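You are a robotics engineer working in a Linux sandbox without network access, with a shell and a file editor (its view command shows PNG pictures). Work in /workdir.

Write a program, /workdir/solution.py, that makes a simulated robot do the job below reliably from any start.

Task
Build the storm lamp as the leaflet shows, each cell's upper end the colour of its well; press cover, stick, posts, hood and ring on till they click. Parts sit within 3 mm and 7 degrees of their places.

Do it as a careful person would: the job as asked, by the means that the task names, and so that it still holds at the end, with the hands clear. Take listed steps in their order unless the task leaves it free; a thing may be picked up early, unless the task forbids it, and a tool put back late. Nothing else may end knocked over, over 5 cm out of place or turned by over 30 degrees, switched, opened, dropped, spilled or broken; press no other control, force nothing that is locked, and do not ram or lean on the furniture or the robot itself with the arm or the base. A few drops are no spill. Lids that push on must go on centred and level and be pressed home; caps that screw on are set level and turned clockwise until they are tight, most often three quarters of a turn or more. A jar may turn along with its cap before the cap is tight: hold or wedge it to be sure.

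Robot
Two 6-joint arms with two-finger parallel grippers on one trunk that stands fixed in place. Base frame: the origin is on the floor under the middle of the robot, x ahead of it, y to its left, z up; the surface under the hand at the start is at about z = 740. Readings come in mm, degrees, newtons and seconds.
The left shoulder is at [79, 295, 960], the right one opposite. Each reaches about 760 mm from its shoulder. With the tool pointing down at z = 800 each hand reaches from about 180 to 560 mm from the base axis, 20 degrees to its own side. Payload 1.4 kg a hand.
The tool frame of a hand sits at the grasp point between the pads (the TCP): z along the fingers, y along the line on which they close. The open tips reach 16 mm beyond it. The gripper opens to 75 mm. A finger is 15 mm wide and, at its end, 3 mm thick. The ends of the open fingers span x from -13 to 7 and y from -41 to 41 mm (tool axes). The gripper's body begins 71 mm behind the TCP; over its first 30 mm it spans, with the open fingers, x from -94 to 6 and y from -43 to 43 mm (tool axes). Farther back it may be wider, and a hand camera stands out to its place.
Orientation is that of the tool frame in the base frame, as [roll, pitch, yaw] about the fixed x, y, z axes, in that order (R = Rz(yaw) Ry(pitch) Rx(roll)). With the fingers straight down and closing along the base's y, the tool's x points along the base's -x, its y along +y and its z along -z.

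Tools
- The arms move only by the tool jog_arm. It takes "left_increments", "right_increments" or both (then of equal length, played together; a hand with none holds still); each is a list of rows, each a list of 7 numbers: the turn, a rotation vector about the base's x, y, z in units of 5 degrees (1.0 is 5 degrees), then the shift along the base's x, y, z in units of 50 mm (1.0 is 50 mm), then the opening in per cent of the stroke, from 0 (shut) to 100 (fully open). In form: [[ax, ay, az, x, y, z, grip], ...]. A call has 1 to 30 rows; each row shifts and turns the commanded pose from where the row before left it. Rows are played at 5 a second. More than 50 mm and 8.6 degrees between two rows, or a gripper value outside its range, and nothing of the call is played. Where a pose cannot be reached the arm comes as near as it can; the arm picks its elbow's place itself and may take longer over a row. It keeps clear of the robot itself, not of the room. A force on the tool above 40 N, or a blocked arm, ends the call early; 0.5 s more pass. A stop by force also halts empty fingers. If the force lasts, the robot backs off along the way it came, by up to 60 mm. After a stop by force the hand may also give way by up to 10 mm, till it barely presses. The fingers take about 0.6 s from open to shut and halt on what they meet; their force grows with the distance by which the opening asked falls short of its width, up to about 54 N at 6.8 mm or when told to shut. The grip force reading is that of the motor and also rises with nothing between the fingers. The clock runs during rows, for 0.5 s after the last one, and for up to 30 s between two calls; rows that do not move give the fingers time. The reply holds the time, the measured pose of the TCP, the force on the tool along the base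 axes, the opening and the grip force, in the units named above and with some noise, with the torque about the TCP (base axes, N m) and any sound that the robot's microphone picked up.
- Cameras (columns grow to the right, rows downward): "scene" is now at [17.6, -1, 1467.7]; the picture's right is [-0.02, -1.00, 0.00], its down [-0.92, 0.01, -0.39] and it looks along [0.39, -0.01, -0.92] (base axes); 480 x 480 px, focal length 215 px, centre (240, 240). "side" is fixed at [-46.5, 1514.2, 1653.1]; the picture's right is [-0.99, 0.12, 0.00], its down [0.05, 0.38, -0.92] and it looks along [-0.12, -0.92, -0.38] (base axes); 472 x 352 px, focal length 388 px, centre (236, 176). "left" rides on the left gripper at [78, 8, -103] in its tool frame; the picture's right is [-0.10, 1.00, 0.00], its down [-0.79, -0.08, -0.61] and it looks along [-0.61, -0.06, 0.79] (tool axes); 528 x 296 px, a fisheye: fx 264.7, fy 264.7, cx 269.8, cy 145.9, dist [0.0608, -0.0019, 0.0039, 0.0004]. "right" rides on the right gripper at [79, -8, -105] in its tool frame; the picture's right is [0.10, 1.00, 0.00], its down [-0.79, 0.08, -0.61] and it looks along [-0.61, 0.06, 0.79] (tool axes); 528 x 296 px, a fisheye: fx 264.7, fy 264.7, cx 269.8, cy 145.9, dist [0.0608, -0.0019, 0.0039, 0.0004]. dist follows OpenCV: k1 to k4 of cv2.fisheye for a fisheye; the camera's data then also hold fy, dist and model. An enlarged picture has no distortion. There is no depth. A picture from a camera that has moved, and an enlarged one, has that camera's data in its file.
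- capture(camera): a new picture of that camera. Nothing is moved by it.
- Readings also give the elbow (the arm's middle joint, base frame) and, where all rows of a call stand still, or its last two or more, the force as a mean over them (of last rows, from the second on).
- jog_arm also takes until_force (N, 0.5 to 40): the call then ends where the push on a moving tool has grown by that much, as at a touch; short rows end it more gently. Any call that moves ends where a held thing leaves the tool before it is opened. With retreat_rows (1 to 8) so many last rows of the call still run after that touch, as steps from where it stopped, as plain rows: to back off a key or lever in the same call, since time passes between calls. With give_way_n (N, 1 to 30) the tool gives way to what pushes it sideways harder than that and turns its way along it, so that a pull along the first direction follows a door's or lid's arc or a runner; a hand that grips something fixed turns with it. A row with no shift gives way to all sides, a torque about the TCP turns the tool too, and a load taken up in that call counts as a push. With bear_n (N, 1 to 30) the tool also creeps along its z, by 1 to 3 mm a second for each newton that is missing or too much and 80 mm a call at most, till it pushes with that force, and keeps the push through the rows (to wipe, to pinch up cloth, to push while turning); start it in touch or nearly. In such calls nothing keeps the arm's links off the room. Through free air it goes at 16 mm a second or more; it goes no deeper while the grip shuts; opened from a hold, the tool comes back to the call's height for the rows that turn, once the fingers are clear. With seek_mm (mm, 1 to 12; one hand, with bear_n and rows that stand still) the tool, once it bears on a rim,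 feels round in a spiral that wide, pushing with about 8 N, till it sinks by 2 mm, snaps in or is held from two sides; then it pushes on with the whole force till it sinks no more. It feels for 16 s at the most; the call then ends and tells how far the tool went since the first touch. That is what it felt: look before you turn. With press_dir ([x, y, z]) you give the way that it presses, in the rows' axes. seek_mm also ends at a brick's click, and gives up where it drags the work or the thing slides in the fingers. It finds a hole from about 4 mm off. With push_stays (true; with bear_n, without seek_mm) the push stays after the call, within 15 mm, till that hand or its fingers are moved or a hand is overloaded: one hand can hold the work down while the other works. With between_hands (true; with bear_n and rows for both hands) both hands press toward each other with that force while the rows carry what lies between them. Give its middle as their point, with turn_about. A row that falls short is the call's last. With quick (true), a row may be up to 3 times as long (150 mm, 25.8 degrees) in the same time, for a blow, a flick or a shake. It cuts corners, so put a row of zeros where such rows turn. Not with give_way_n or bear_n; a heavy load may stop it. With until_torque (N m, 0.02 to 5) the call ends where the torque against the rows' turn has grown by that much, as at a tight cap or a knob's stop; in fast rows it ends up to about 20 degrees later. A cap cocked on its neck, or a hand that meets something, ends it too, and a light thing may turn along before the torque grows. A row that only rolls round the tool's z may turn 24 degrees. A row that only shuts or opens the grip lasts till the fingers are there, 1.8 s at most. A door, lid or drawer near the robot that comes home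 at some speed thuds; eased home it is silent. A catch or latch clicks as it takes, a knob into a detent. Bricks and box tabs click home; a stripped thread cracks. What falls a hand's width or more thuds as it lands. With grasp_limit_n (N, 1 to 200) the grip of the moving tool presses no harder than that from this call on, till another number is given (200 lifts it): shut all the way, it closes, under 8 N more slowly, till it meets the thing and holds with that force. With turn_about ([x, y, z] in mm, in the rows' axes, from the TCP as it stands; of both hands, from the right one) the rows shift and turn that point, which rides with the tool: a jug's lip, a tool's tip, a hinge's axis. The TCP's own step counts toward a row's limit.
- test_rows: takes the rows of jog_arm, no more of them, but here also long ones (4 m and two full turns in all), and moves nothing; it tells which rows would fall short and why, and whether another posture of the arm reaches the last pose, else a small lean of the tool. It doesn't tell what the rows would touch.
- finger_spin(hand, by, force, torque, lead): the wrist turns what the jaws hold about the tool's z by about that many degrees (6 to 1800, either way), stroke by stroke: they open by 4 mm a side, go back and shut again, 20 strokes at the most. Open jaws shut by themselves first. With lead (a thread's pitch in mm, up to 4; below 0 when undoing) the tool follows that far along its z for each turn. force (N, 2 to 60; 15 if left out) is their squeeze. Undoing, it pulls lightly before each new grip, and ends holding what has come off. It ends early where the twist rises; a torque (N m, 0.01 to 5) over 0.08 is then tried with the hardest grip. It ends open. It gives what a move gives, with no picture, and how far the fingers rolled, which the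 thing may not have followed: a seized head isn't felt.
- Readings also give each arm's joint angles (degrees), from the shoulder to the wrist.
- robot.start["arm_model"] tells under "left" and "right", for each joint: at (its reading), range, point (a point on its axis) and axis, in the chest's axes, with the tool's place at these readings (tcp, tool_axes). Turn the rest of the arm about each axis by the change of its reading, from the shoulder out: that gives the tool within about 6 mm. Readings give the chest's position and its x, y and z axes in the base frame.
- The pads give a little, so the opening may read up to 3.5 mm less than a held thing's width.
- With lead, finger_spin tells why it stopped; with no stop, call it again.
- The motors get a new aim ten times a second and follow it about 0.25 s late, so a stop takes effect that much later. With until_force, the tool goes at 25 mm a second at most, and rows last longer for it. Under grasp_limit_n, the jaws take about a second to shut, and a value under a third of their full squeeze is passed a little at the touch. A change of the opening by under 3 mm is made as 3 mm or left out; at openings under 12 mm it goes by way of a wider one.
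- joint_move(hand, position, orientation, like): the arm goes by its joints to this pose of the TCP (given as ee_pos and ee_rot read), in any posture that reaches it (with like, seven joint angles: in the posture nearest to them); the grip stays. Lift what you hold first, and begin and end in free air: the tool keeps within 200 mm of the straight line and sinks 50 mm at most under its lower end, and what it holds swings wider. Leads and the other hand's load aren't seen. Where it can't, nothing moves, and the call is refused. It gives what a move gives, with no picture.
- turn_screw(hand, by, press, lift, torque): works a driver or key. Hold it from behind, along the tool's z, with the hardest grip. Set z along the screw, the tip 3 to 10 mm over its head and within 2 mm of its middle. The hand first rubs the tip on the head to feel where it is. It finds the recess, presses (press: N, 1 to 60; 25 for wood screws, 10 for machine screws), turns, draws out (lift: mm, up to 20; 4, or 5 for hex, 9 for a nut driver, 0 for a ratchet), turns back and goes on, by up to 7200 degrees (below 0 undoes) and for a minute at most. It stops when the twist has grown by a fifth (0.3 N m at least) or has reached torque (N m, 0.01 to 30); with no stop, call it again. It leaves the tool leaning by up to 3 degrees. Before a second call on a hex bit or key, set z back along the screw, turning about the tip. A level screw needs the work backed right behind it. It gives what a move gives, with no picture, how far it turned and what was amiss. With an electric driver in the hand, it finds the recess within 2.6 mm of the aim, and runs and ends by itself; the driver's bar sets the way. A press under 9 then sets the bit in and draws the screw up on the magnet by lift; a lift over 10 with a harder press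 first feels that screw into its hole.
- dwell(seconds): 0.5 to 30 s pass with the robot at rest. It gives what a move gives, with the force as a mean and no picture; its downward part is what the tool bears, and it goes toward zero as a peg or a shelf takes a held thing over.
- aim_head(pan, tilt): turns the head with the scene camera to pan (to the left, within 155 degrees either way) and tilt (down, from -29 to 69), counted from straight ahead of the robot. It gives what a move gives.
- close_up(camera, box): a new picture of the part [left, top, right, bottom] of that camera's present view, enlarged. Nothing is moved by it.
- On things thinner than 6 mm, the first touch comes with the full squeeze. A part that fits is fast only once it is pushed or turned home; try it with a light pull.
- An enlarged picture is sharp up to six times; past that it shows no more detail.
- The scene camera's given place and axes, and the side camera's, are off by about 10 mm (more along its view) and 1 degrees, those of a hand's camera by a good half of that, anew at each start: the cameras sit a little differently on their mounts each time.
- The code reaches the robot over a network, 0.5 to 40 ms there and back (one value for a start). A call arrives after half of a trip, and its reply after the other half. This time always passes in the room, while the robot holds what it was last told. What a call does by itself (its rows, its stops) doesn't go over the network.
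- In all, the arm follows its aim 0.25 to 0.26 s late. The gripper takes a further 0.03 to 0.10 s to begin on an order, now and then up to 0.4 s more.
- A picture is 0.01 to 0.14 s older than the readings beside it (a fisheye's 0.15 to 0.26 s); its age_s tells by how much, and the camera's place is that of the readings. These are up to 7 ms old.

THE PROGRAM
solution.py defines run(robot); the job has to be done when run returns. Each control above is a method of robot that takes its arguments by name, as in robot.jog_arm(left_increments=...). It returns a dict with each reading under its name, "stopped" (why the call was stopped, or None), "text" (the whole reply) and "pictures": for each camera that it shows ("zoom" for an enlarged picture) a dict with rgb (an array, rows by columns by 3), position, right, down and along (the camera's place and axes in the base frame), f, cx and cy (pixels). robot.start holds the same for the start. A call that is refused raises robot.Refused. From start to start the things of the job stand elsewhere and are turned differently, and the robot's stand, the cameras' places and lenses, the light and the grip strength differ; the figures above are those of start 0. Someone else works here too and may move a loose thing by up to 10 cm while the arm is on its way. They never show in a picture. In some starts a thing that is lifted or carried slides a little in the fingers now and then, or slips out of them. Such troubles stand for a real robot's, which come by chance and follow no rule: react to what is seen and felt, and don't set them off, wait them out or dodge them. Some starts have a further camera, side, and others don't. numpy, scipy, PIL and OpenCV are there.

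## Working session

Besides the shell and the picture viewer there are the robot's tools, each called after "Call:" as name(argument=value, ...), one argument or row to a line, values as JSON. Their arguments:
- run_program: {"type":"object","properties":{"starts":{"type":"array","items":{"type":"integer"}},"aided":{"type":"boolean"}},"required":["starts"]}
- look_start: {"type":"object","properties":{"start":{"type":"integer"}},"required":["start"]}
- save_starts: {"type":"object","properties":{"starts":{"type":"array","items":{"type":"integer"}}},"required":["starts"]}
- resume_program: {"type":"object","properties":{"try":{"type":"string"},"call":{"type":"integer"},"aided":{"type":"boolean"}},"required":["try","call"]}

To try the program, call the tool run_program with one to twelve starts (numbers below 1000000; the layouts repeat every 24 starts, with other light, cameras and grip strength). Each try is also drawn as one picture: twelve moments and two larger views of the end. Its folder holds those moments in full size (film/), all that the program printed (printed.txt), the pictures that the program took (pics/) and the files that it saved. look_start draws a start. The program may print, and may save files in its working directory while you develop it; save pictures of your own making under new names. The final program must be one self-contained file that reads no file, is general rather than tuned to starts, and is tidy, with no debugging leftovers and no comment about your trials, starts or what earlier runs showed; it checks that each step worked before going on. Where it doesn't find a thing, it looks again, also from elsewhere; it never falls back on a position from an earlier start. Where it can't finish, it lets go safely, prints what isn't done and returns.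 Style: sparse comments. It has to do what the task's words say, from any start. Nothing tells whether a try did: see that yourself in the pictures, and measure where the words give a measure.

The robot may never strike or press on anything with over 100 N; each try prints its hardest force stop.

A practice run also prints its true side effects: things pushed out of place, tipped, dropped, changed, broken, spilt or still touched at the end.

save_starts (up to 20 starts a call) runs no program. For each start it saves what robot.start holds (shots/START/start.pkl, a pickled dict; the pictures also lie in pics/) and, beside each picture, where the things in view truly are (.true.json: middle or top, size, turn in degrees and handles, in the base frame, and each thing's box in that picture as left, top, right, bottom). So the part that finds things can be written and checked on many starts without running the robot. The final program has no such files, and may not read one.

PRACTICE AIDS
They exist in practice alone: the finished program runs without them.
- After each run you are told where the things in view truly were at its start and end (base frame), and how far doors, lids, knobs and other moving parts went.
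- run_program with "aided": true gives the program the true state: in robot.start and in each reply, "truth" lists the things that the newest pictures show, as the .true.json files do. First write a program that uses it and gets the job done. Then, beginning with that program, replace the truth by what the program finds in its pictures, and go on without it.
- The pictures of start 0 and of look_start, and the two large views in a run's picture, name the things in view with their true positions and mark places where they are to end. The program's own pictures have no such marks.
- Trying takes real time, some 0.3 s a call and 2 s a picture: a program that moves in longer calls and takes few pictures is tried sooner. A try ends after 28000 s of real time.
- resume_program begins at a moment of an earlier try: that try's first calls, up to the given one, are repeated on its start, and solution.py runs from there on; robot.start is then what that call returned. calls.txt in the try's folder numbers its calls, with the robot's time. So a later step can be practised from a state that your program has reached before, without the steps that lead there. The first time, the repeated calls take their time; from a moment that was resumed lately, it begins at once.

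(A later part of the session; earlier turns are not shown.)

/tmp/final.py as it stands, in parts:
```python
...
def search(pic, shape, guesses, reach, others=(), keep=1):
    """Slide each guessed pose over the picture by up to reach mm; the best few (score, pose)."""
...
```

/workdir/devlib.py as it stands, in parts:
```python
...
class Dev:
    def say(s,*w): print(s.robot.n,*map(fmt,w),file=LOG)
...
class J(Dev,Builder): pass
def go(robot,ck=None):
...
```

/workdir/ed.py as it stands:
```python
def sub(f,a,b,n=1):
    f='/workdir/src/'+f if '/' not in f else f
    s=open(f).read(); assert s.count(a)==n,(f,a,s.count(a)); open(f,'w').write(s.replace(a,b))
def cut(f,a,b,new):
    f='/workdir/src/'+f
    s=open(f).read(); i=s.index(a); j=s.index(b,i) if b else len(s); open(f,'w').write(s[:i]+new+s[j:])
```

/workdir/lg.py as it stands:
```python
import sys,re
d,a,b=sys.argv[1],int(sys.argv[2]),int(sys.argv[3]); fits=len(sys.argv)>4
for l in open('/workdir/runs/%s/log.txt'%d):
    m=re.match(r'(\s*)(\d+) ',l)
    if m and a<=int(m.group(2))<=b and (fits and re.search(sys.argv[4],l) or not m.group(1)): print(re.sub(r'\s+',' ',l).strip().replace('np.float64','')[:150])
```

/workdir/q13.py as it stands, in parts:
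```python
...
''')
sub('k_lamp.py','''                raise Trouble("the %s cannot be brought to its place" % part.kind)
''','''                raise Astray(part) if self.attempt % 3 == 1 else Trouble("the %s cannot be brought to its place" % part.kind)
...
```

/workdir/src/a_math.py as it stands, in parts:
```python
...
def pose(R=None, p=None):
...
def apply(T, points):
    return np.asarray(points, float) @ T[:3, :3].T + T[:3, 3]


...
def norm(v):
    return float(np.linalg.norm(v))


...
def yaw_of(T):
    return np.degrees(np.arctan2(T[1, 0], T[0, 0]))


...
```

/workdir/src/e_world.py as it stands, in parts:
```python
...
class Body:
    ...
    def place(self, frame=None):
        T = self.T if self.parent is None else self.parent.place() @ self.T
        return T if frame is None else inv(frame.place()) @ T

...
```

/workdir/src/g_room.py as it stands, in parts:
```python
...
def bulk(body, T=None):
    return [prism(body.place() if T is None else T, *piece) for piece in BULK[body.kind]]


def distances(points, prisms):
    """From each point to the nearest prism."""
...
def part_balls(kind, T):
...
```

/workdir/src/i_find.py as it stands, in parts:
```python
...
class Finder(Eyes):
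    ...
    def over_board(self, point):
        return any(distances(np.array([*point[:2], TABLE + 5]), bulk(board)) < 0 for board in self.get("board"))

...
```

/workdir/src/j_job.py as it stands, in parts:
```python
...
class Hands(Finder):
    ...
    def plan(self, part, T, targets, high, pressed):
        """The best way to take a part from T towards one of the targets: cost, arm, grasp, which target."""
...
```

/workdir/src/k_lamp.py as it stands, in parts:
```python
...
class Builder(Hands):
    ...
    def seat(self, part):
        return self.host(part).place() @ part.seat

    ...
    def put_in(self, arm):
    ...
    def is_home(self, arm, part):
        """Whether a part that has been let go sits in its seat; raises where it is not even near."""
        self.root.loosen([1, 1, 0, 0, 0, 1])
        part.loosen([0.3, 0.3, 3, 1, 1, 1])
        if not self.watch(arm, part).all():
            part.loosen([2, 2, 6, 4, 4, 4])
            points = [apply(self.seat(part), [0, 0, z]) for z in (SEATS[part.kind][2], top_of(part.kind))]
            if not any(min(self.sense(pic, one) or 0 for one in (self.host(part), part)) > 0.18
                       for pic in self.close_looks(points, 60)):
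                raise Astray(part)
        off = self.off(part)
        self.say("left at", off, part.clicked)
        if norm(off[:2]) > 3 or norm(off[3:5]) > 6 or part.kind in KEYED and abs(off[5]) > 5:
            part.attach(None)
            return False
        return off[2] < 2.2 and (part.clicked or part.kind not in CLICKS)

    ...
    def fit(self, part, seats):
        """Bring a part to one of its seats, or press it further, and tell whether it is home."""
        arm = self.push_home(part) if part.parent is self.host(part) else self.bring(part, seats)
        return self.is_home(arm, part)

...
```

```bash
cd /workdir && cat src/d_vision.py; cat lib.py
```

```text
# ---------------------------------------------------------------- pictures

class Picture:
    """A picture with its lens. Poses here are in the camera's frame."""

    def __init__(self, data):
        self.rgb, self.f, self.dist = data["rgb"], data["f"], data.get("dist")
        self.centre = np.array([data["cx"], data["cy"]]) - 0.5
        self.limit = np.array(self.rgb.shape[1::-1]) - 1
        axes = np.array([data["right"], data["down"], data["along"]]).T
        self.read = pose(Rotation.from_matrix(axes).as_matrix(), data["position"])
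        smooth = cv2.GaussianBlur(self.rgb.astype(np.float32), (0, 0), 0.7)
        r, g, b = cv2.split(smooth)
        top = smooth.max(2)
        v = top + 15
        green = cv2.GaussianBlur((g - (r + b) / 2) / v, (0, 0), 0.7)
        self.tone = np.dstack([16 * np.sqrt(smooth + 8), 150 * green])
        red = step(((r - g) / v - 0.2) / 0.1) * step((0.16 - (g - b) / v) / 0.08)
        yellow = step((r - 0.92 * g) / v / 0.07) * step(((g - b) / v - 0.17) / 0.15)
        black = step((0.3 - (top - smooth.min(2)) / v) / 0.12) * step((140 - top) / 70) * step((0.06 - green) / 0.045)
        blue = step(((b - r) / v - 0.12) / 0.12)
        white = step((smooth.min(2) - 150) / 70)
        self.kinds = np.dstack([0 * r, yellow, black, red, blue, white])
        self.maps = {}

    def pixel(self, P):
        if self.dist is None:
            return self.centre + self.f * P[..., :2] / np.maximum(P[..., 2:], 1e-3)
        r = np.hypot(P[..., 0], P[..., 1]) + 1e-9
        t = np.arctan2(r, P[..., 2])
        return self.centre + (self.f * t * np.polyval([*self.dist[::-1], 1], t * t) / r)[..., None] * P[..., :2]

    def ray(self, u):
        d = (np.asarray(u, float) - self.centre) / self.f
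        if self.dist is None:
            return unit(np.concatenate([d, np.ones_like(d[..., :1])], -1))
        r = np.linalg.norm(d, axis=-1, keepdims=True) + 1e-9
        t = r
        for _ in range(6):
            t = r / np.polyval([*self.dist[::-1], 1], t * t)
        return np.concatenate([d / r * np.sin(t), np.cos(t)], -1)

    def shows(self, u, margin=2):
        return ((u >= margin) & (u <= self.limit - margin)).all(-1)

    def edge_map(self, direction, one, other):
        """At half size: how well each place suits an edge from one colour to another."""
        if not self.maps:
            half = cv2.resize(self.tone, None, fx=0.5, fy=0.5, interpolation=cv2.INTER_AREA)
            self.maps["slopes"] = cv2.Sobel(half, -1, 1, 0) / 8, cv2.Sobel(half, -1, 0, 1) / 8
            self.maps["kinds"] = self.kinds[::2, ::2]
        key = direction, one, other
        if key not in self.maps:
            c, s = np.float32(np.cos(direction * np.pi / 8)), np.float32(np.sin(direction * np.pi / 8))
            if direction % 8 not in self.maps:
                gx, gy = self.maps["slopes"]
                g = np.linalg.norm(gx * c + gy * s, axis=2) - np.linalg.norm(gy * c - gx * s, axis=2)
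                g = np.maximum(g - 0.3, 0)
                self.maps[direction % 8] = g / (g + 4)
            shift = round(1.6 * s), round(1.6 * c)
            sides = [np.roll(self.maps["kinds"][..., k], (sign * shift[0], sign * shift[1]), (0, 1))
                     for sign in (1, -1) for k in (one, other)]
            self.maps[key] = cv2.GaussianBlur(self.maps[direction % 8] * suits(*sides, one == other, one == 0), (0, 0), 0.9)
        return self.maps[key]


def suits(a_before, b_before, a_after, b_after, same, unknown):
    """How well the colours on both sides agree with an edge from a to b."""
    crease = np.where(unknown, 0.6, 0.2 + 0.45 * np.minimum(a_before, a_after))
    border = 0.1 + 0.9 * step(3 * (a_before - b_before - a_after + b_after) - 0.1)
    return np.where(same, crease, border).astype(np.float32)


class Edges:
    """The edges of a shape that a picture should show when the shape is at T."""

    def __init__(self, pic, shape, T, others=(), spacing=6):
        eye = inv(T)[:3, 3]
        mm = norm(shape.middle - eye) / pic.f
        P, along, faces = shape.outline(eye, spacing * mm)
        u = pic.pixel(apply(T, P))
        ok = pic.shows(u) & (apply(T, P)[:, 2] > 20)
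        self.share = ok.mean()
        P, along, faces, u = P[ok], along[ok], faces[ok], u[ok]
        side = unit(np.cross(P - eye, along)) * min(0.3, mm)
        rays = unit(np.vstack([P - side, P + side]) - eye)
        depth, face = shape.cast(eye, rays)
        stuff = shape.stuff[face]
        free = face[:len(P)] != face[len(P):]
        for other, S in others:
            D = inv(S) @ T
            d, f = other.cast(apply(D, eye), rays @ D[:3, :3].T)
            front = d < depth - 0.2
            depth[front], face[front], stuff[front] = d[front], -2, other.stuff[f[front]]
        depth, face, stuff = depth.reshape(2, -1), face.reshape(2, -1), stuff.reshape(2, -1)
        own = (face == faces[:, 0]) | (face == faces[:, 1])
        ok = own.any(0) & (face[0] != face[1]) & (own | (depth > np.linalg.norm(P - eye, axis=1) - 2)).all(0)
        if shape.plain:
            ok &= np.isinf(depth).any(0) | (face == -2).any(0)
        self.share *= ok.sum() / max(1, free.sum())
        self.T, self.P, self.u, self.stuff, self.mm = T, P[ok], u[ok], stuff[:, ok], mm
        self.contour = (own[0].astype(int) - own[1])[ok]
        t = unit(pic.pixel(apply(T, self.P + 0.1 * along[ok])) - self.u)
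        n = np.c_[-t[:, 1], t[:, 0]]
        self.n = n * np.sign(((pic.pixel(apply(T, self.P + side[ok])) - self.u) * n).sum(1))[:, None]
        self.pic = pic

    def rates(self):
        """Pixels across each edge for each of the six nudges."""
        moved = [self.pic.pixel(apply(nudge(self.T, 0.01 * e), self.P)) for e in np.eye(6)]
        return np.stack([((u - self.u) * self.n).sum(1) * 100 for u in moved], 1)

    def across(self, image, offsets, aside=0):
        q = self.u + aside * self.n[:, ::-1] * [1, -1]
        q = (q[:, None] + offsets[None, :, None] * self.n[:, None]).astype(np.float32)
        return cv2.remap(image, q[..., 0], q[..., 1], cv2.INTER_LINEAR, borderMode=cv2.BORDER_REPLICATE)

    def steps(self, reach, most):
        """The clearest steps of colour across each edge: offset in pixels and worth."""
        s = np.arange(-reach - 3, reach + 3.01, 0.5)
        tone = sum(self.across(self.pic.tone, s, aside) for aside in (-1.5, 0, 1.5)) / 3
        g = np.linalg.norm(tone[:, 2:] - tone[:, :-2], axis=2)
        before, mid, after = g[:, 4:-6], g[:, 5:-5], g[:, 6:-4]
        offset = s[6:-6] + 0.25 * (before - after) / np.minimum(before + after - 2 * mid, -1e-6)
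        kinds, rows = self.across(self.pic.kinds, s), np.arange(len(self.u))
        a, b = kinds[rows, :, self.stuff[0]], kinds[rows, :, self.stuff[1]]
        worth = suits(a[:, 1:-11], b[:, 1:-11], a[:, 11:-1], b[:, 11:-1],
                      (self.stuff[0] == self.stuff[1])[:, None], (self.stuff[0] == 0)[:, None])
        sharp = np.maximum(mid - np.minimum(g[:, :-10], g[:, 10:]) - 0.8, 0)
        worth = worth * ((mid > before) & (mid >= after)) * sharp / (sharp + 4)
        best = np.argsort(-worth, axis=1)[:, :most]
        worth = np.take_along_axis(worth, best, 1)
        return np.where(worth > 0, np.take_along_axis(offset, best, 1), 99), worth

    def slide(self, reach):
        """The score of the edges at each shift, in steps of two pixels."""
        n = int(reach / 2) + 1
        total = np.zeros((2 * n + 1, 2 * n + 1), np.float32)
        bins = np.round(np.arctan2(self.n[:, 1], self.n[:, 0]) * 8 / np.pi).astype(int) % 16
        for (x, y), direction, one, other in zip(np.round((self.u - 0.5) / 2).astype(int), bins, *self.stuff):
            x0, y0 = max(0, x - n), max(0, y - n)
            part = self.pic.edge_map(direction, one, other)[y0:y + n + 1, x0:x + n + 1]
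            total[y0 - y + n:, x0 - x + n:][:part.shape[0], :part.shape[1]] += part
        return total / max(len(self.u), 12)


class Sight:
    """A fitted pose, how well it agrees with the picture, and its information matrix."""

    def __init__(self, T, score=0.0, info=None, count=0):
        self.T, self.score, self.count, self.surprise = T, score, count, -1
        self.info = np.zeros((6, 6)) if info is None else info


def settle(edges, prior, spread, starts):
    """Robust linear fit of the edges from many starts; prior is (nudge, information)."""
    J = edges.rates()
    centre, stiff = prior
    offset, worth = edges.steps(int(np.clip(3 * spread + 2, 3, 30)), 6 if spread > 2 else 3)
    tries = np.random.default_rng(0).multivariate_normal(np.zeros(6), np.linalg.inv(stiff), starts)
    tries *= np.minimum(1, 1.5 * spread / (np.sqrt(((tries @ J.T) ** 2).mean(1)) + 1e-9))[:, None]
    tries[0] = 0
    JJ = (J[:, :, None] * J[:, None, :]).reshape(len(J), 36)
    for width in np.geomspace(max(0.9, spread / 2), 0.8, 9):
        pull = worth * np.exp(-0.5 * ((offset - (tries @ J.T)[..., None]) / width) ** 2)
        pick = pull.argmax(2)
        aim, pull = offset[np.arange(len(J)), pick], pull.max(2)
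        weight = pull / width ** 2 / 4
        tries = np.linalg.solve((weight @ JJ).reshape(-1, 6, 6) + stiff,
                                ((weight * aim) @ J + stiff @ centre)[..., None])[..., 0]
    merit = pull.sum(1) / 4 - 0.5 * (((tries - centre) @ stiff) * (tries - centre)).sum(1)
    best = merit.argmax()
    # Blur and glare widen or narrow a contour, so its width says little about depth.
    G = np.c_[J, edges.contour]
    info = G.T @ (pull[best][:, None] * G) / 2 + np.diag([0] * 6 + [8])
    info = info[:6, :6] - np.outer(info[6, :6], info[6, :6]) / info[6, 6]
    return Sight(nudge(edges.T, tries[best]), pull[best].sum() / max(len(J), 12), info, len(J))


def refine(pic, shape, T, sigma, others=(), spread=4.0, start=None):
    """Fit a shape that is expected at T and lies within a few pixels of start."""
    stiff = sigma if np.ndim(sigma) == 2 else np.diag(1 / np.square(np.asarray(sigma, float)))
    sight = Sight(T if start is None else start)
    for width, starts, spacing in ((spread, 40, 8), (min(spread, 2), 16, 6), (1, 1, 5)):
        edges = Edges(pic, shape, sight.T, others, spacing)
        if len(edges.u) < 8:
            return Sight(T)
        sight = settle(edges, (gap(sight.T, T), stiff), width, starts)
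    return sight


def search(pic, shape, guesses, reach, others=(), keep=1):
    """Slide each guessed pose over the picture by up to reach mm; the best few (score, pose)."""
    found = []
    for T in guesses:
        edges = Edges(pic, shape, T, others, 8)
        scores = edges.slide(reach / edges.mm)
        n, middle = len(scores) // 2, apply(T, shape.middle)
        for _ in range(keep):
            y, x = np.unravel_index(scores.argmax(), scores.shape)
            ray = pic.ray(pic.pixel(middle) + 2 * np.array([x - n, y - n]))
            found.append((float(scores[y, x]), pose(T[:3, :3], T[:3, 3] + ray * norm(middle) - middle)))
            cv2.circle(scores, (int(x), int(y)), 4, -1, -1)
    return sorted(found, key=lambda f: -f[0])[:keep]
import glob,pickle,sys,time,os
_src=''.join(open(f).read() for f in sorted(glob.glob('/workdir/src/*.py')))
open('/tmp/_lamp_%d.py'%os.getuid(),'w').write(_src)
exec(compile(_src,'/tmp/_lamp_%d.py'%os.getuid(),'exec'))
from PIL import Image
np.set_printoptions(precision=2,suppress=True,linewidth=160)
def draw(pic,items,z=2,others=(),im=None,spacing=7,colour=None):
    if im is None: im=cv2.resize(pic.rgb,None,fx=z,fy=z,interpolation=cv2.INTER_CUBIC)
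    for k,(M,T) in enumerate(items):
        e=Edges(pic,M,T,[o for o in list(items)+list(others) if o[1] is not T],spacing)
        for u in (e.u+.5)*z-.5: cv2.circle(im,tuple(np.round(u*16).astype(int)),int(10+5*z),colour or [(255,0,255),(0,255,255),(255,80,0),(0,0,255)][k%4],-1,cv2.LINE_AA,4)
    return im
def save(ims,name='pics/a.png',cols=3):
    h=max(i.shape[0] for i in ims);w=max(i.shape[1] for i in ims)
    M=np.zeros((h*((len(ims)+cols-1)//cols),w*min(cols,len(ims)),3),np.uint8)
    for k,i in enumerate(ims): M[k//cols*h:k//cols*h+i.shape[0],k%cols*w:k%cols*w+i.shape[1]]=i
    Image.fromarray(M).save('/workdir/'+name)
def bundle(build,par,free,views,Ls=(3,2.5,2,1.5,1.2,1,1,1),pw=None):
    par=dict(par); Ts=[v[1] for v in views]; N=len(free)+6*len(views)
    for L in Ls:
        Js=[];Os=[];Ws=[]; M=build(par); Ms=[(build({**par,k:par[k]+1e-3}),build({**par,k:par[k]-1e-3})) for k in free]
        for i,v in enumerate(views):
            pic=v[0]; T=Ts[i]; e=Edges(pic,M,T,v[2] if len(v)>2 else (),4); eye=inv(T)[:3,3]
            J=np.zeros((len(e.u),N)); J[:,len(free)+6*i:][:,:6]=e.rates()
            from scipy.spatial import cKDTree
            for j,Mk in enumerate(Ms):
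                for sg,M2 in zip((1,-1),Mk):
                    P2=M2.outline(eye,4*e.mm)[0]; d,ix=cKDTree(P2).query(e.P)
                    col=((pic.pixel(apply(T,P2[ix]))-e.u)*e.n).sum(1)*1e3*sg
                    J[d<.01,j]=col[d<.01]
            o,w=e.steps(int(3*L+2),4); Js.append(J);Os.append(o);Ws.append(w)
        J=np.vstack(Js);o=np.vstack(Os);w=np.vstack(Ws);d=np.zeros(N)
        for _ in range(8):
            pull=w*np.exp(-.5*((o-(J@d)[:,None])/L)**2); aim=o[np.arange(len(o)),pull.argmax(1)]; W=pull.max(1)
            d=np.linalg.solve(J.T@(W[:,None]*J)+np.diag(np.r_[np.full(len(free),3.),np.tile(pw or [.3]*6,len(views))]),J.T@(W*aim))
        for j,k in enumerate(free): par[k]+=d[j]
        Ts=[nudge(T,d[len(free)+6*i:][:6]) for i,T in enumerate(Ts)]
    return par,Ts,W.mean()
NAMES={'lamp base':'base','cell cover':'cover','lamp hood':'hood','light stick':'stick','reflector':'reflector','clear globe':'globe','guard post':'post','carrying ring':'ring','lamp parts board':'board'}
def true_poses(truth):
    out=[]
    for t in (truth['things'] if isinstance(truth,dict) else truth):
        n=NAMES.get(t['name'])
        if t['name']=='lamp cell': n='red cell' if t['tilt']<90 else 'black cell'
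        if not n: continue
        T=at(*t['centre'],t['yaw'])
        if n=='ring': T=T@pose(turn([t['tilt'],0,0]))
        T=T@at(y=1 if n=='base' else 0,z=-t['size'][2]/2)
        out.append((n,T,t))
    return out
def load_fit(f):
    d=pickle.load(open(f,'rb')); d['pic']=Picture({**d['data'],'rgb':cv2.imdecode(d['data']['png'],1)}); return d
```

```bash
cd /workdir && cat > /tmp/e1.py <<'EOF'
import sys; sys.path.insert(0,'/workdir')
from ed import *
sub('k_lamp.py','''        off = self.off(part)
        self.say("left at", off, part.clicked)
''','''        middle = pose(p=part.shape.middle)
        off = gap(self.seat(part) @ middle, part.place() @ middle)
        self.say("left at", off, part.clicked)
''')
sub('k_lamp.py','norm(off[:2]) > 3 or','norm(off[:2]) > 2.6 or')
EOF
python /tmp/e1.py; grep -h "left at" runs/035_*/log.txt runs/029_*/log.txt | python -c "
import sys,re,numpy as np
A=np.array([[float(v) for v in re.search(r'\[(.*)\]',l).group(1).split()] for l in sys.stdin])
print(len(A)); print(np.sort(np.hypot(A[:,0],A[:,1]))[-12:].round(1), np.sort(np.hypot(A[:,3],A[:,4]))[-12:].round(1), np.sort(A[:,2])[-8:], np.sort(A[:,2])[:8])"
cat >> devlib.py <<'EOF'

def shifts(plan,seed):
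    """falsify the belief: plan = {step: what}, what in 'lamp','board','part'"""
    rng=np.random.default_rng(seed); plan=dict(plan); fit,put_in=J.fit,J.put_in
    def move(j,group,main,spin):
        others=[pc for p in j.parts if p not in group and p.parent not in j.arms and not any(p.parent is g or (p.parent and p.parent.parent is g) for g in group) for pc in bulk(p)]
        sides=ConvexHull(j.area).equations
        for k in range(4000):
            a,r=rng.uniform(0,6.3),rng.uniform(max(12,70-k/40),100); c=main.place()[:3,3]
            M=at(c[0]+r*np.cos(a),c[1]+r*np.sin(a),0,rng.uniform(-spin,spin))@at(-c[0],-c[1])
            B=part_balls(main.kind,M@main.place()) if main.kind!='board' else np.c_[apply(M@main.place(),box(range(-130,131,26),(-70,0,70),(9,))),np.zeros(33)]
            if (distances(B[:,:3],others)-B[:,3]).min()>4 and (B[:,:2]@sides[:,:2].T+sides[:,2]).max()<15: break
        else: return j.say('INJECT none')
        for p in group:
            if p.parent is None: p.T=M@p.T
        j.say('INJECT shift',main.kind,main.place()[:3,3]-c,yaw_of(M))
    def f(j,part,seats):
        what=plan.get(12-len(j.todo))
        if what=='board':
            del plan[12-len(j.todo)]; move(j,[p for p in j.parts if p.parent is None and j.over_board(p.T[:3,3])],j.get('board')[0],12)
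        if what=='part' and not j.over_board(part.place()[:3,3]):
            del plan[12-len(j.todo)]; move(j,[part],part,60)
        return fit(j,part,seats)
    def g(j,arm):
        if plan.get(12-len(j.todo))=='lamp':
            del plan[12-len(j.todo)]; move(j,[j.root],j.root,40)
        return put_in(j,arm)
    J.fit,J.put_in=f,g
EOF
cat > solution.py <<'EOF'
import sys; sys.path.insert(0,'/workdir')
from devlib import *
def run(robot):
    seed=int(abs(robot.start['left_ee_pos'][0]*10+robot.start['right_ee_pos'][1]*70))
    plans=[{0:'lamp',1:'board',2:'lamp',4:'part',5:'lamp',6:'part',8:'board',10:'part',11:'lamp'},
           {0:'board',1:'lamp',3:'part',4:'lamp',5:'board',7:'part',8:'lamp',10:'lamp',11:'part'}]
    print('plan',seed%2); shifts(plans[seed%2],seed); go(robot)
EOF
```

```text
217
[1.7 1.9 1.9 2.  2.1 2.1 2.1 2.1 2.3 2.6 2.8 3.1] [2.7 2.8 2.8 3.  3.1 3.2 3.2 3.2 3.4 3.4 3.6 4.9] [0.4 0.4 0.5 0.5 0.5 0.5 0.5 0.5] [-8.3 -5.3 -1.4 -1.4 -1.3 -1.2 -1.1 -1. ]
```

Call:
run_program(
  starts=[12,13,14,15,16,18],
  aided=true,
)

```text
start 12: the program ran to its end; ended at 2294 s after 1515 calls; force stops 0; side effects: none; picture: runs/036_start12/film.png
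truly, at the start (base frame, mm): lamp base middle [434.0, -49.0, 757.0], turned -59.0 degrees; lamp cell middle [308.0, 239.0, 765.0], turned 48.0 degrees; lamp cell middle [336.0, 20.0, 765.0], turned 133.0 degrees; lamp cell middle [277.0, 87.0, 770.0], turned 92.0 degrees; lamp cell middle [342.0, 90.0, 770.0], turned 92.0 degrees; reflector middle [248.0, -323.0, 753.0], turned 168.0 degrees; clear globe middle [478.0, -296.0, 784.0], turned -88.0 degrees; cell cover middle [352.0, -429.0, 770.0], turned 172.0 degrees; light stick middle [474.0, 174.0, 781.0], turned -88.0 degrees; guard post middle [409.0, 172.0, 798.0], turned -88.0 degrees; guard post middle [412.0, 92.0, 798.0], turned -88.0 degrees; lamp hood middle [364.0, -199.0, 756.0], turned -74.0 degrees; carrying ring middle [263.0, -57.0, 748.0], turned 129.0 degrees; lamp parts board middle [375.0, 131.0, 749.0], turned -88.0 degrees; storm lamp leaflet middle [624.0, -48.0, 873.0], turned -90.0 degrees; cross divider middle [312.0, 435.0, 782.0], turned -90.0 degrees
truly, at the end (base frame, mm): lamp base middle [436.0, -50.0, 757.0], turned -59.0 degrees; lamp cell middle [463.0, -56.0, 771.0], turned -10.0 degrees; lamp cell middle [443.0, -24.0, 771.0], turned -22.0 degrees; lamp cell middle [431.0, -75.0, 771.0], turned 44.0 degrees; lamp cell middle [412.0, -44.0, 771.0], turned 83.0 degrees; reflector middle [248.0, -323.0, 753.0], turned 168.0 degrees; clear globe middle [478.0, -296.0, 784.0], turned -88.0 degrees; cell cover middle [370.0, -316.0, 770.0], turned 129.0 degrees; light stick middle [474.0, 174.0, 781.0], turned -88.0 degrees; guard post middle [409.0, 172.0, 798.0], turned -88.0 degrees; guard post middle [412.0, 92.0, 798.0], turned -88.0 degrees; lamp hood middle [286.0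, -173.0, 756.0], turned -74.0 degrees; carrying ring middle [263.0, -57.0, 748.0], turned 129.0 degrees; cross divider middle [364.0, 435.0, 782.0], turned -90.0 degrees; short mould wall middle [420.0, 435.0, 771.0], turned -90.0 degrees; cross divider middle [312.0, 435.0, 782.0], turned -90.0 degrees
plan 1
FAILED 1496 the cover is not home: the cover does not go in
troubles: ['110 TROUBLE the black cell is not where it should be', '172 TROUBLE the black cell is not where it should be', '209 TROUBLE the hood is not where it should be', '336 TROUBLE the base is not where it should be', '514 TROUBLE the base is not where it should be', '645 TROUBLE the cover does not go in']

start 13: the program ran to its end; ended at 1617 s after 947 calls; force stops 0; side effects: none; picture: runs/036_start13/film.png
truly, at the start (base frame, mm): lamp base middle [402.0, -92.0, 757.0], turned -70.0 degrees; lamp cell middle [523.0, 184.0, 765.0], turned -13.0 degrees; lamp cell middle [391.0, 203.0, 765.0], turned 43.0 degrees; lamp cell middle [315.0, 20.0, 770.0], turned 90.0 degrees; lamp cell middle [380.0, 20.0, 770.0], turned 90.0 degrees; reflector middle [451.0, -365.0, 753.0], turned 131.0 degrees; clear globe middle [470.0, -464.0, 784.0], turned 63.0 degrees; cell cover middle [343.0, -234.0, 770.0], turned -135.0 degrees; light stick middle [515.0, 100.0, 781.0], turned -90.0 degrees; guard post middle [450.0, 100.0, 798.0], turned -90.0 degrees; guard post middle [450.0, 20.0, 798.0], turned -90.0 degrees; lamp hood middle [474.0, -218.0, 756.0], turned -4.0 degrees; carrying ring middle [527.0, -107.0, 748.0], turned 27.0 degrees; cross divider middle [310.0, 385.0, 782.0], turned -90.0 degrees; cross divider middle [362.0, 385.0, 782.0], turned -90.0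 degrees; cross divider middle [414.0, 385.0, 782.0], turned -90.0 degrees
truly, at the end (base frame, mm): lamp base middle [397.0, -87.0, 757.0], turned -72.0 degrees; lamp cell middle [375.0, -75.0, 771.0], turned -38.0 degrees; lamp cell middle [422.0, -99.0, 771.0], turned -28.0 degrees; lamp cell middle [410.0, -63.0, 771.0], turned 64.0 degrees; lamp cell middle [387.0, -110.0, 771.0], turned 63.0 degrees; reflector middle [398.0, -87.0, 819.0], turned -166.0 degrees; clear globe middle [398.0, -87.0, 851.0], turned -171.0 degrees; cell cover middle [398.0, -87.0, 796.0], turned -71.0 degrees; light stick middle [398.0, -87.0, 850.0], turned -116.0 degrees; guard post middle [385.0, -50.0, 856.0], turned -135.0 degrees; guard post middle [411.0, -125.0, 856.0], turned -15.0 degrees; lamp hood middle [398.0, -87.0, 912.0], turned -71.0 degrees; carrying ring middle [398.0, -87.0, 949.0], turned -71.0 degrees; cross divider middle [362.0, 385.0, 782.0], turned -90.0 degrees; cross divider middle [414.0, 385.0, 782.0], turned -90.0 degrees; cross divider middle [310.0, 385.0, 782.0], turned -90.0 degrees
plan 0
DONE 942
troubles: ['128 TROUBLE the base is not where it should be', '184 TROUBLE the black cell is not where it should be', '270 TROUBLE the base is not where it should be', '394 TROUBLE the cover is not where it should be', '459 TROUBLE the cover is not where it should be', '516 TROUBLE the reflector is not where it should be']

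start 14: the program ran to its end; ended at 1681 s after 929 calls; force stops 0; side effects: none; picture: runs/036_start14/film.png
truly, at the start (base frame, mm): lamp base middle [489.0, -60.0, 757.0], turned -90.0 degrees; lamp cell middle [327.0, -82.0, 765.0], turned -88.0 degrees; lamp cell middle [407.0, -18.0, 765.0], turned -154.0 degrees; lamp cell middle [343.0, 76.0, 770.0], turned 97.0 degrees; lamp cell middle [407.0, 84.0, 770.0], turned 97.0 degrees; reflector middle [451.0, -371.0, 753.0], turned -169.0 degrees; clear globe middle [575.0, -335.0, 784.0], turned -87.0 degrees; cell cover middle [386.0, -227.0, 770.0], turned -123.0 degrees; light stick middle [531.0, 181.0, 781.0], turned -83.0 degrees; guard post middle [466.0, 173.0, 798.0], turned -83.0 degrees; guard post middle [477.0, 93.0, 798.0], turned -83.0 degrees; lamp hood middle [540.0, -195.0, 756.0], turned -40.0 degrees; carrying ring middle [582.0, -48.0, 748.0], turned 88.0 degrees; lamp parts board middle [437.0, 129.0, 749.0], turned -83.0 degrees; cross divider middle [360.0, 435.0, 782.0], turned -90.0 degrees; cross divider middle [412.0, 435.0, 782.0], turned -90.0 degrees
truly, at the end (base frame, mm): lamp base middle [502.0, -63.0, 757.0], turned -100.0 degrees; lamp cell middle [518.0, -84.0, 771.0], turned -83.0 degrees; lamp cell middle [487.0, -42.0, 771.0], turned -149.0 degrees; lamp cell middle [524.0, -48.0, 771.0], turned 91.0 degrees; lamp cell middle [481.0, -78.0, 771.0], turned 57.0 degrees; reflector middle [502.0, -63.0, 819.0], turned -134.0 degrees; clear globe middle [502.0, -64.0, 851.0], turned -34.0 degrees; cell cover middle [502.0, -63.0, 796.0], turned -99.0 degrees; light stick middle [502.0, -63.0, 850.0], turned -92.0 degrees; guard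 post middle [466.0, 172.0, 798.0], turned -82.0 degrees; guard post middle [512.0, 55.0, 745.0], turned -94.0 degrees; lamp hood middle [540.0, -195.0, 756.0], turned -40.0 degrees; carrying ring middle [393.0, -119.0, 748.0], turned -162.0 degrees; cross divider middle [360.0, 435.0, 782.0], turned -90.0 degrees; cross divider middle [412.0, 435.0, 782.0], turned -90.0 degrees; cross divider middle [464.0, 435.0, 782.0], turned -90.0 degrees
plan 1
FAILED 924 the post is not home: the post is not where it should be
troubles: ['103 TROUBLE the black cell is not where it should be', '202 TROUBLE the base is not where it should be', '296 TROUBLE the red cell is not where it should be', "374 TROUBLE out of the right arm's reach", "376 TROUBLE out of the right arm's reach", '415 TROUBLE the base is not where it should be']

start 15: the program ran to its end; ended at 1765 s after 1064 calls; force stops 3, the hardest at 52 N; side effects: none; picture: runs/036_start15/film.png
truly, at the start (base frame, mm): lamp base middle [367.0, -66.0, 757.0], turned -84.0 degrees; lamp cell middle [293.0, 208.0, 765.0], turned 39.0 degrees; lamp cell middle [240.0, -62.0, 765.0], turned -141.0 degrees; lamp cell middle [238.0, 57.0, 770.0], turned 90.0 degrees; lamp cell middle [303.0, 58.0, 770.0], turned 90.0 degrees; reflector middle [475.0, -265.0, 753.0], turned -107.0 degrees; clear globe middle [372.0, -359.0, 784.0], turned -45.0 degrees; cell cover middle [260.0, -396.0, 770.0], turned -166.0 degrees; light stick middle [438.0, 138.0, 781.0], turned -90.0 degrees; guard post middle [373.0, 138.0, 798.0], turned -90.0 degrees; guard post middle [373.0, 58.0, 798.0], turned -90.0 degrees; lamp hood middle [344.0, -206.0, 756.0], turned 57.0 degrees; carrying ring middle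 [469.0, -100.0, 748.0], turned -114.0 degrees; lamp parts board middle [338.0, 98.0, 749.0], turned -90.0 degrees; storm lamp leaflet middle [624.0, -48.0, 873.0], turned -90.0 degrees; cross divider middle [260.0, 435.0, 782.0], turned -90.0 degrees
truly, at the end (base frame, mm): lamp base middle [495.0, -22.0, 757.0], turned 8.0 degrees; lamp cell middle [419.0, -81.0, 765.0], turned 101.0 degrees; lamp cell middle [276.0, -42.0, 753.0], turned -60.0 degrees; lamp cell middle [474.0, -5.0, 771.0], turned 159.0 degrees; lamp cell middle [516.0, -36.0, 771.0], turned 138.0 degrees; reflector middle [475.0, -265.0, 753.0], turned -107.0 degrees; clear globe middle [372.0, -359.0, 784.0], turned -45.0 degrees; cell cover middle [260.0, -396.0, 770.0], turned -166.0 degrees; light stick middle [437.0, 139.0, 781.0], turned -89.0 degrees; guard post middle [372.0, 139.0, 798.0], turned -89.0 degrees; guard post middle [373.0, 59.0, 798.0], turned -90.0 degrees; lamp hood middle [344.0, -206.0, 756.0], turned 57.0 degrees; carrying ring middle [440.0, -151.0, 748.0], turned -79.0 degrees; cross divider middle [364.0, 435.0, 782.0], turned -90.0 degrees; short mould wall middle [420.0, 435.0, 771.0], turned -90.0 degrees; cross divider middle [312.0, 435.0, 782.0], turned -90.0 degrees
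plan 0
FAILED 1017 the red cell is not home: out of the right arm's reach
troubles: ['132 TROUBLE the base is not where it should be', '180 TROUBLE the black cell is not where it should be', '260 TROUBLE the base is not where it should be', '497 TROUBLE the red cell does not go in', "606 TROUBLE out of the right arm's reach", "607 TROUBLE out of the right arm's reach"]

start 16: the program ran to its end; ended at 1952 s after 1142 calls; force stops 0; side effects: none; picture: runs/036_start16/film.png
truly, at the start (base frame, mm): lamp base middle [383.0, -112.0, 757.0], turned -87.0 degrees; lamp cell middle [401.0, 169.0, 765.0], turned 6.0 degrees; lamp cell middle [456.0, 159.0, 765.0], turned -80.0 degrees; lamp cell middle [265.0, 20.0, 770.0], turned 90.0 degrees; lamp cell middle [330.0, 20.0, 770.0], turned 90.0 degrees; reflector middle [336.0, -471.0, 753.0], turned 26.0 degrees; clear globe middle [455.0, -431.0, 784.0], turned 81.0 degrees; cell cover middle [266.0, -261.0, 770.0], turned -120.0 degrees; light stick middle [465.0, 100.0, 781.0], turned -90.0 degrees; guard post middle [400.0, 100.0, 798.0], turned -90.0 degrees; guard post middle [400.0, 20.0, 798.0], turned -90.0 degrees; lamp hood middle [436.0, -264.0, 756.0], turned -46.0 degrees; carrying ring middle [286.0, -53.0, 748.0], turned -131.0 degrees; cross divider middle [312.0, 385.0, 782.0], turned -90.0 degrees; cross divider middle [260.0, 385.0, 782.0], turned -90.0 degrees; cross divider middle [364.0, 385.0, 782.0], turned -90.0 degrees
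truly, at the end (base frame, mm): lamp base middle [416.0, -154.0, 757.0], turned -59.0 degrees; lamp cell middle [390.0, -147.0, 771.0], turned 9.0 degrees; lamp cell middle [402.0, -210.0, 765.0], turned 168.0 degrees; lamp cell middle [410.0, -178.0, 771.0], turned 78.0 degrees; lamp cell middle [423.0, -128.0, 771.0], turned 92.0 degrees; reflector middle [416.0, -153.0, 819.0], turned 27.0 degrees; clear globe middle [415.0, -154.0, 851.0], turned 141.0 degrees; cell cover middle [416.0, -153.0, 796.0], turned -59.0 degrees; light stick middle [416.0, -153.0, 850.0], turned -150.0 degrees; guard post middle [396.0, -119.0, 856.0], turned -14.0 degrees; guard post middle [437.0, -187.0, 856.0], turned -14.0 degrees; lamp hood middle [416.0, -153.0, 912.0], turned -59.0 degrees; carrying ring middle [342.0, -368.0, 772.0], turned -132.0 degrees; cross divider middle [364.0, 385.0, 782.0], turned -90.0 degrees; short mould wall middle [420.0, 385.0, 771.0], turned -90.0 degrees; cross divider middle [312.0, 385.0, 782.0], turned -90.0 degrees
plan 0
FAILED 1123 the ring is not home: out of the right arm's reach
troubles: ['130 TROUBLE the base is not where it should be', "243 TROUBLE out of the left arm's reach", "245 TROUBLE out of the left arm's reach", '262 TROUBLE the red cell is not where it should be', '559 TROUBLE the base is not where it should be', '610 TROUBLE the cover is not where it should be']

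start 18: the program ran to its end; ended at 1487 s after 860 calls; force stops 0; side effects: none; picture: runs/036_start18/film.png
truly, at the start (base frame, mm): lamp base middle [292.0, 16.0, 757.0], turned -12.0 degrees; lamp cell middle [312.0, 306.0, 765.0], turned 53.0 degrees; lamp cell middle [436.0, 275.0, 765.0], turned 37.0 degrees; lamp cell middle [215.0, 120.0, 770.0], turned 90.0 degrees; lamp cell middle [280.0, 120.0, 770.0], turned 90.0 degrees; reflector middle [282.0, -284.0, 753.0], turned 45.0 degrees; clear globe middle [424.0, -331.0, 784.0], turned 41.0 degrees; cell cover middle [237.0, -163.0, 770.0], turned -125.0 degrees; light stick middle [415.0, 200.0, 781.0], turned -90.0 degrees; guard post middle [350.0, 200.0, 798.0], turned -90.0 degrees; guard post middle [350.0, 120.0, 798.0], turned -90.0 degrees; lamp hood middle [368.0, -181.0, 756.0], turned -179.0 degrees; carrying ring middle [409.0, -11.0, 748.0], turned 122.0 degrees; lamp parts board middle [315.0, 160.0, 749.0], turned -90.0 degrees; storm lamp leaflet middle [574.0, 2.0, 873.0], turned -90.0 degrees; cross divider middle [314.0, 485.0, 782.0], turned -90.0 degrees
truly, at the end (base frame, mm): lamp base middle [291.0, 16.0, 757.0], turned -11.0 degrees; lamp cell middle [269.0, 2.0, 771.0], turned 57.0 degrees; lamp cell middle [312.0, 31.0, 771.0], turned -21.0 degrees; lamp cell middle [306.0, -5.0, 771.0], turned 66.0 degrees; lamp cell middle [276.0, 38.0, 771.0], turned 94.0 degrees; clear globe middle [291.0, 16.0, 851.0], turned 90.0 degrees; cell cover middle [291.0, 17.0, 796.0], turned -12.0 degrees; light stick middle [291.0, 17.0, 850.0], turned -175.0 degrees; guard post middle [252.0, 25.0, 856.0], turned -74.0 degrees; guard post middle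 [330.0, 9.0, 856.0], turned -74.0 degrees; lamp hood middle [291.0, 17.0, 912.0], turned 169.0 degrees; carrying ring middle [291.0, 17.0, 949.0], turned -12.0 degrees; short mould wall middle [370.0, 485.0, 771.0], turned -90.0 degrees; short mould wall middle [428.0, 485.0, 771.0], turned -90.0 degrees; cross divider middle [314.0, 485.0, 782.0], turned -90.0 degrees; picnic box leaflet middle [576.0, 439.0, 873.0], turned 90.0 degrees
plan 0
DONE 856
troubles: ['120 TROUBLE the base is not where it should be', '267 TROUBLE the base is not where it should be', '351 TROUBLE the cover is not where it should be', '420 TROUBLE the stick is not where it should be', '454 TROUBLE the cover is not where it should be', '505 TROUBLE the reflector is not where it should be']
```

```bash
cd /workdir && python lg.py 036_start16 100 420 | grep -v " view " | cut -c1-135
```

```text
105 ===== s0 t=83
105 plan black cell 0.04 right 9.99
121 width 24.20
123 INJECT shift base [-75.3 -62.9 0. ] -9.11
130 off [-0.8 -3.4 43.4 -0.6 0.4 -0. ] [ 1.7 0.9 -1.6]
130 TROUBLE the base is not where it should be
138 find base [ 302.9 -169.1] 0.40
141 inspect base [(0.54)] base
141 marks base {0: (0.26), 90: (0.0), 180: (0.01), 270: (0.05)}
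141 wells [9.2 0.5 9.4 0.4]
151 off [-1.3 -3.7 45.5 -0.6 0.1 -0.4] [-2.6 -1.6 -2. ]
156 off [-0.6 -0.4 31.1 -0.1 -0. -0.2] [ 0.6 -0.5 -1.1]
159 off [-0.2 -0.6 31.2 -0.2 -0.2 0.3] [ 2.5 1.2 -0.1]
162 off [-0.3 -0.6 31.2 -0.2 -0.2 0.2] [ 1.1 1.4 -0.7]
165 off [-0.2 -0.5 31.4 -0.2 -0.2 0.3] [ 0.4 0.2 -1.4]
168 off [-0.6 0.3 19.4 -0.2 0.2 -0.1] [ 1.2 0.6 -0.4]
171 off [-0.6 -0.5 -0.4 -0.2 0.2 0. ] [-0.8 0.8 1.8]
175 off [-0.7 -0.1 -0.3 0. 0.5 0. ] [ 1. -1. -0.1]
175 left at [-0.5 -0.1 -0.3 0. 0.5 0. ] False
175 ===== s1 t=94
175 INJECT shift board [ -2.3 -42.1 0. ] -11.79
175 plan black cell 0.06 right 10.40
190 width 24.30
199 off [-0.6 -3. 44.5 -0.6 -0.2 0.4] [-0.5 -0.4 -1.5]
203 off [-0.4 -1.6 31.6 -0.3 0.1 0.1] [ 0. 0.6 -0.6]
210 off [-1.2 -1.4 31.7 -0.3 0.3 -1. ] [-1.1 -0.2 -1.8]
213 off [ 0.2 0.6 31.7 0.1 -0. -0.2] [-0.1 1. -0.8]
216 off [ 0.1 0.4 31.9 -0.1 -0. -0.3] [-1.7 -0.8 -1.8]
219 off [-0.1 0.2 19.6 -0.4 0.1 -0.3] [ 1.9 0.6 -0.3]
222 off [-0.6 0.2 0.1 -0.1 0.2 0.1] [ 0.1 -0.2 0. ]
226 off [-0.7 0.2 -0.1 -0.2 0.3 0.1] [1. 0.7 0.3]
226 left at [-0.6 0.3 -0.1 -0.2 0.3 0.1] False
226 ===== s2 t=102
226 plan red cell 1.29 left 29.99
241 width 24.30
243 INJECT shift base [-39.1 -89.9 0. ] 13.69
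243 TROUBLE out of the left arm's reach
245 TROUBLE out of the left arm's reach
260 STOP left hand out of reach, approached as far as the arm can: row 1 (row 1: the arm can't take that pose from this
262 TROUBLE the red cell is not where it should be
268 find red cell [ 371. -107.6] 0.19 0.35 [ 390.1 -121.5 768.5] 1.84
271 pin red cell 1 [ 388.6 -118.7 769.6] 0.25
276 pin red cell 1 [ 388.6 -118.7 769.6] 0.25
281 pin red cell 2 [ 389.8 -119.6 772.2] 0.26
281 plan red cell 0.70 right 10.15
292 width 24.30
301 off [ -1.2 -11.7 53.6 1.2 -0.8 0.8] [ 1.5 0.5 -0.8]
307 off [ 0.3 -0.6 30.8 -0.4 -0.1 -0.3] [ 0.2 1.7 -0.8]
310 off [ 0.9 -1.3 30.6 -0.2 -0. -1. ] [ 0.5 -0.1 -0.7]
314 off [-0. -1.2 30.8 0.1 0.3 -1. ] [-1. -0.2 -1.5]
318 off [ 0.6 0.3 32.6 0.5 0.3 -1.3] [ 1.1 0.5 -1.1]
324 off [ 0. 8. 20.6 0.9 -1.6 0.2] [ 0.6 -0.1 -1.3]
327 off [ 1.8 -0.1 0.8 0.4 -0.9 0.7] [-0.4 0.9 1.1]
331 off [ 0.4 -3.7 -0.3 1.2 -0.4 0.7] [ 2.2 0.7 -0.2]
331 left at [ 0.2 -4.2 -0.3 1.2 -0.4 0.7] False
331 plan red cell 1.65 right 20.59
343 width 24.30
352 off [ -5.1 -10.6 47.3 0.2 -0.2 0.5] [-2. -0.8 -1.7]
356 off [ 0.7 0.4 27.2 -0.7 0.5 0.8] [-2.6 -1.5 -2.2]
362 off [ 0.4 -0.7 31.1 -0.5 0.6 0.3] [-0.5 0.5 0. ]
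369 off [-0.1 -0.7 31.8 -0.2 1.1 0.3] [ 0.3 0.3 -2.1]
374 off [ 0.1 -0.3 32. -0.3 0.3 -0. ] [ 0.4 -0.8 -1.4]
377 off [-0.2 -2.3 18.9 -0.2 0.5 -0.2] [-1.3 -0.8 -0.6]
380 off [ 1.1 -2.4 1.6 0.9 -0.9 -0.6] [-0.4 -1.5 -1.1]
384 off [ 1.4 -2.3 -3.3 0.5 0. -0.4] [ 1.5 -0.1 -0.7]
384 left at [ 1.5 -2.6 -3.3 0.5 0. -0.4] False
384 plan red cell 1.30 right 20.19
395 width 24.20
404 off [-2.2 -4.3 45.3 -0.1 -0.1 0.4] [ 0.5 -0.3 -1.5]
409 off [-2. -1.8 31. -0.2 0.3 0. ] [ 0.1 -0.4 -1.4]
412 off [ 0.3 0.4 31.5 0.3 -0.3 0.4] [ 1.2 -0.3 -0.8]
415 off [ 0.4 -0.3 31.4 0.2 -0.1 -0.5] [ 0.9 0.8 -0.9]
418 off [ 0.1 -1.6 19.3 -0.3 -0. -0.1] [-0.8 -0.7 -1.8]
```

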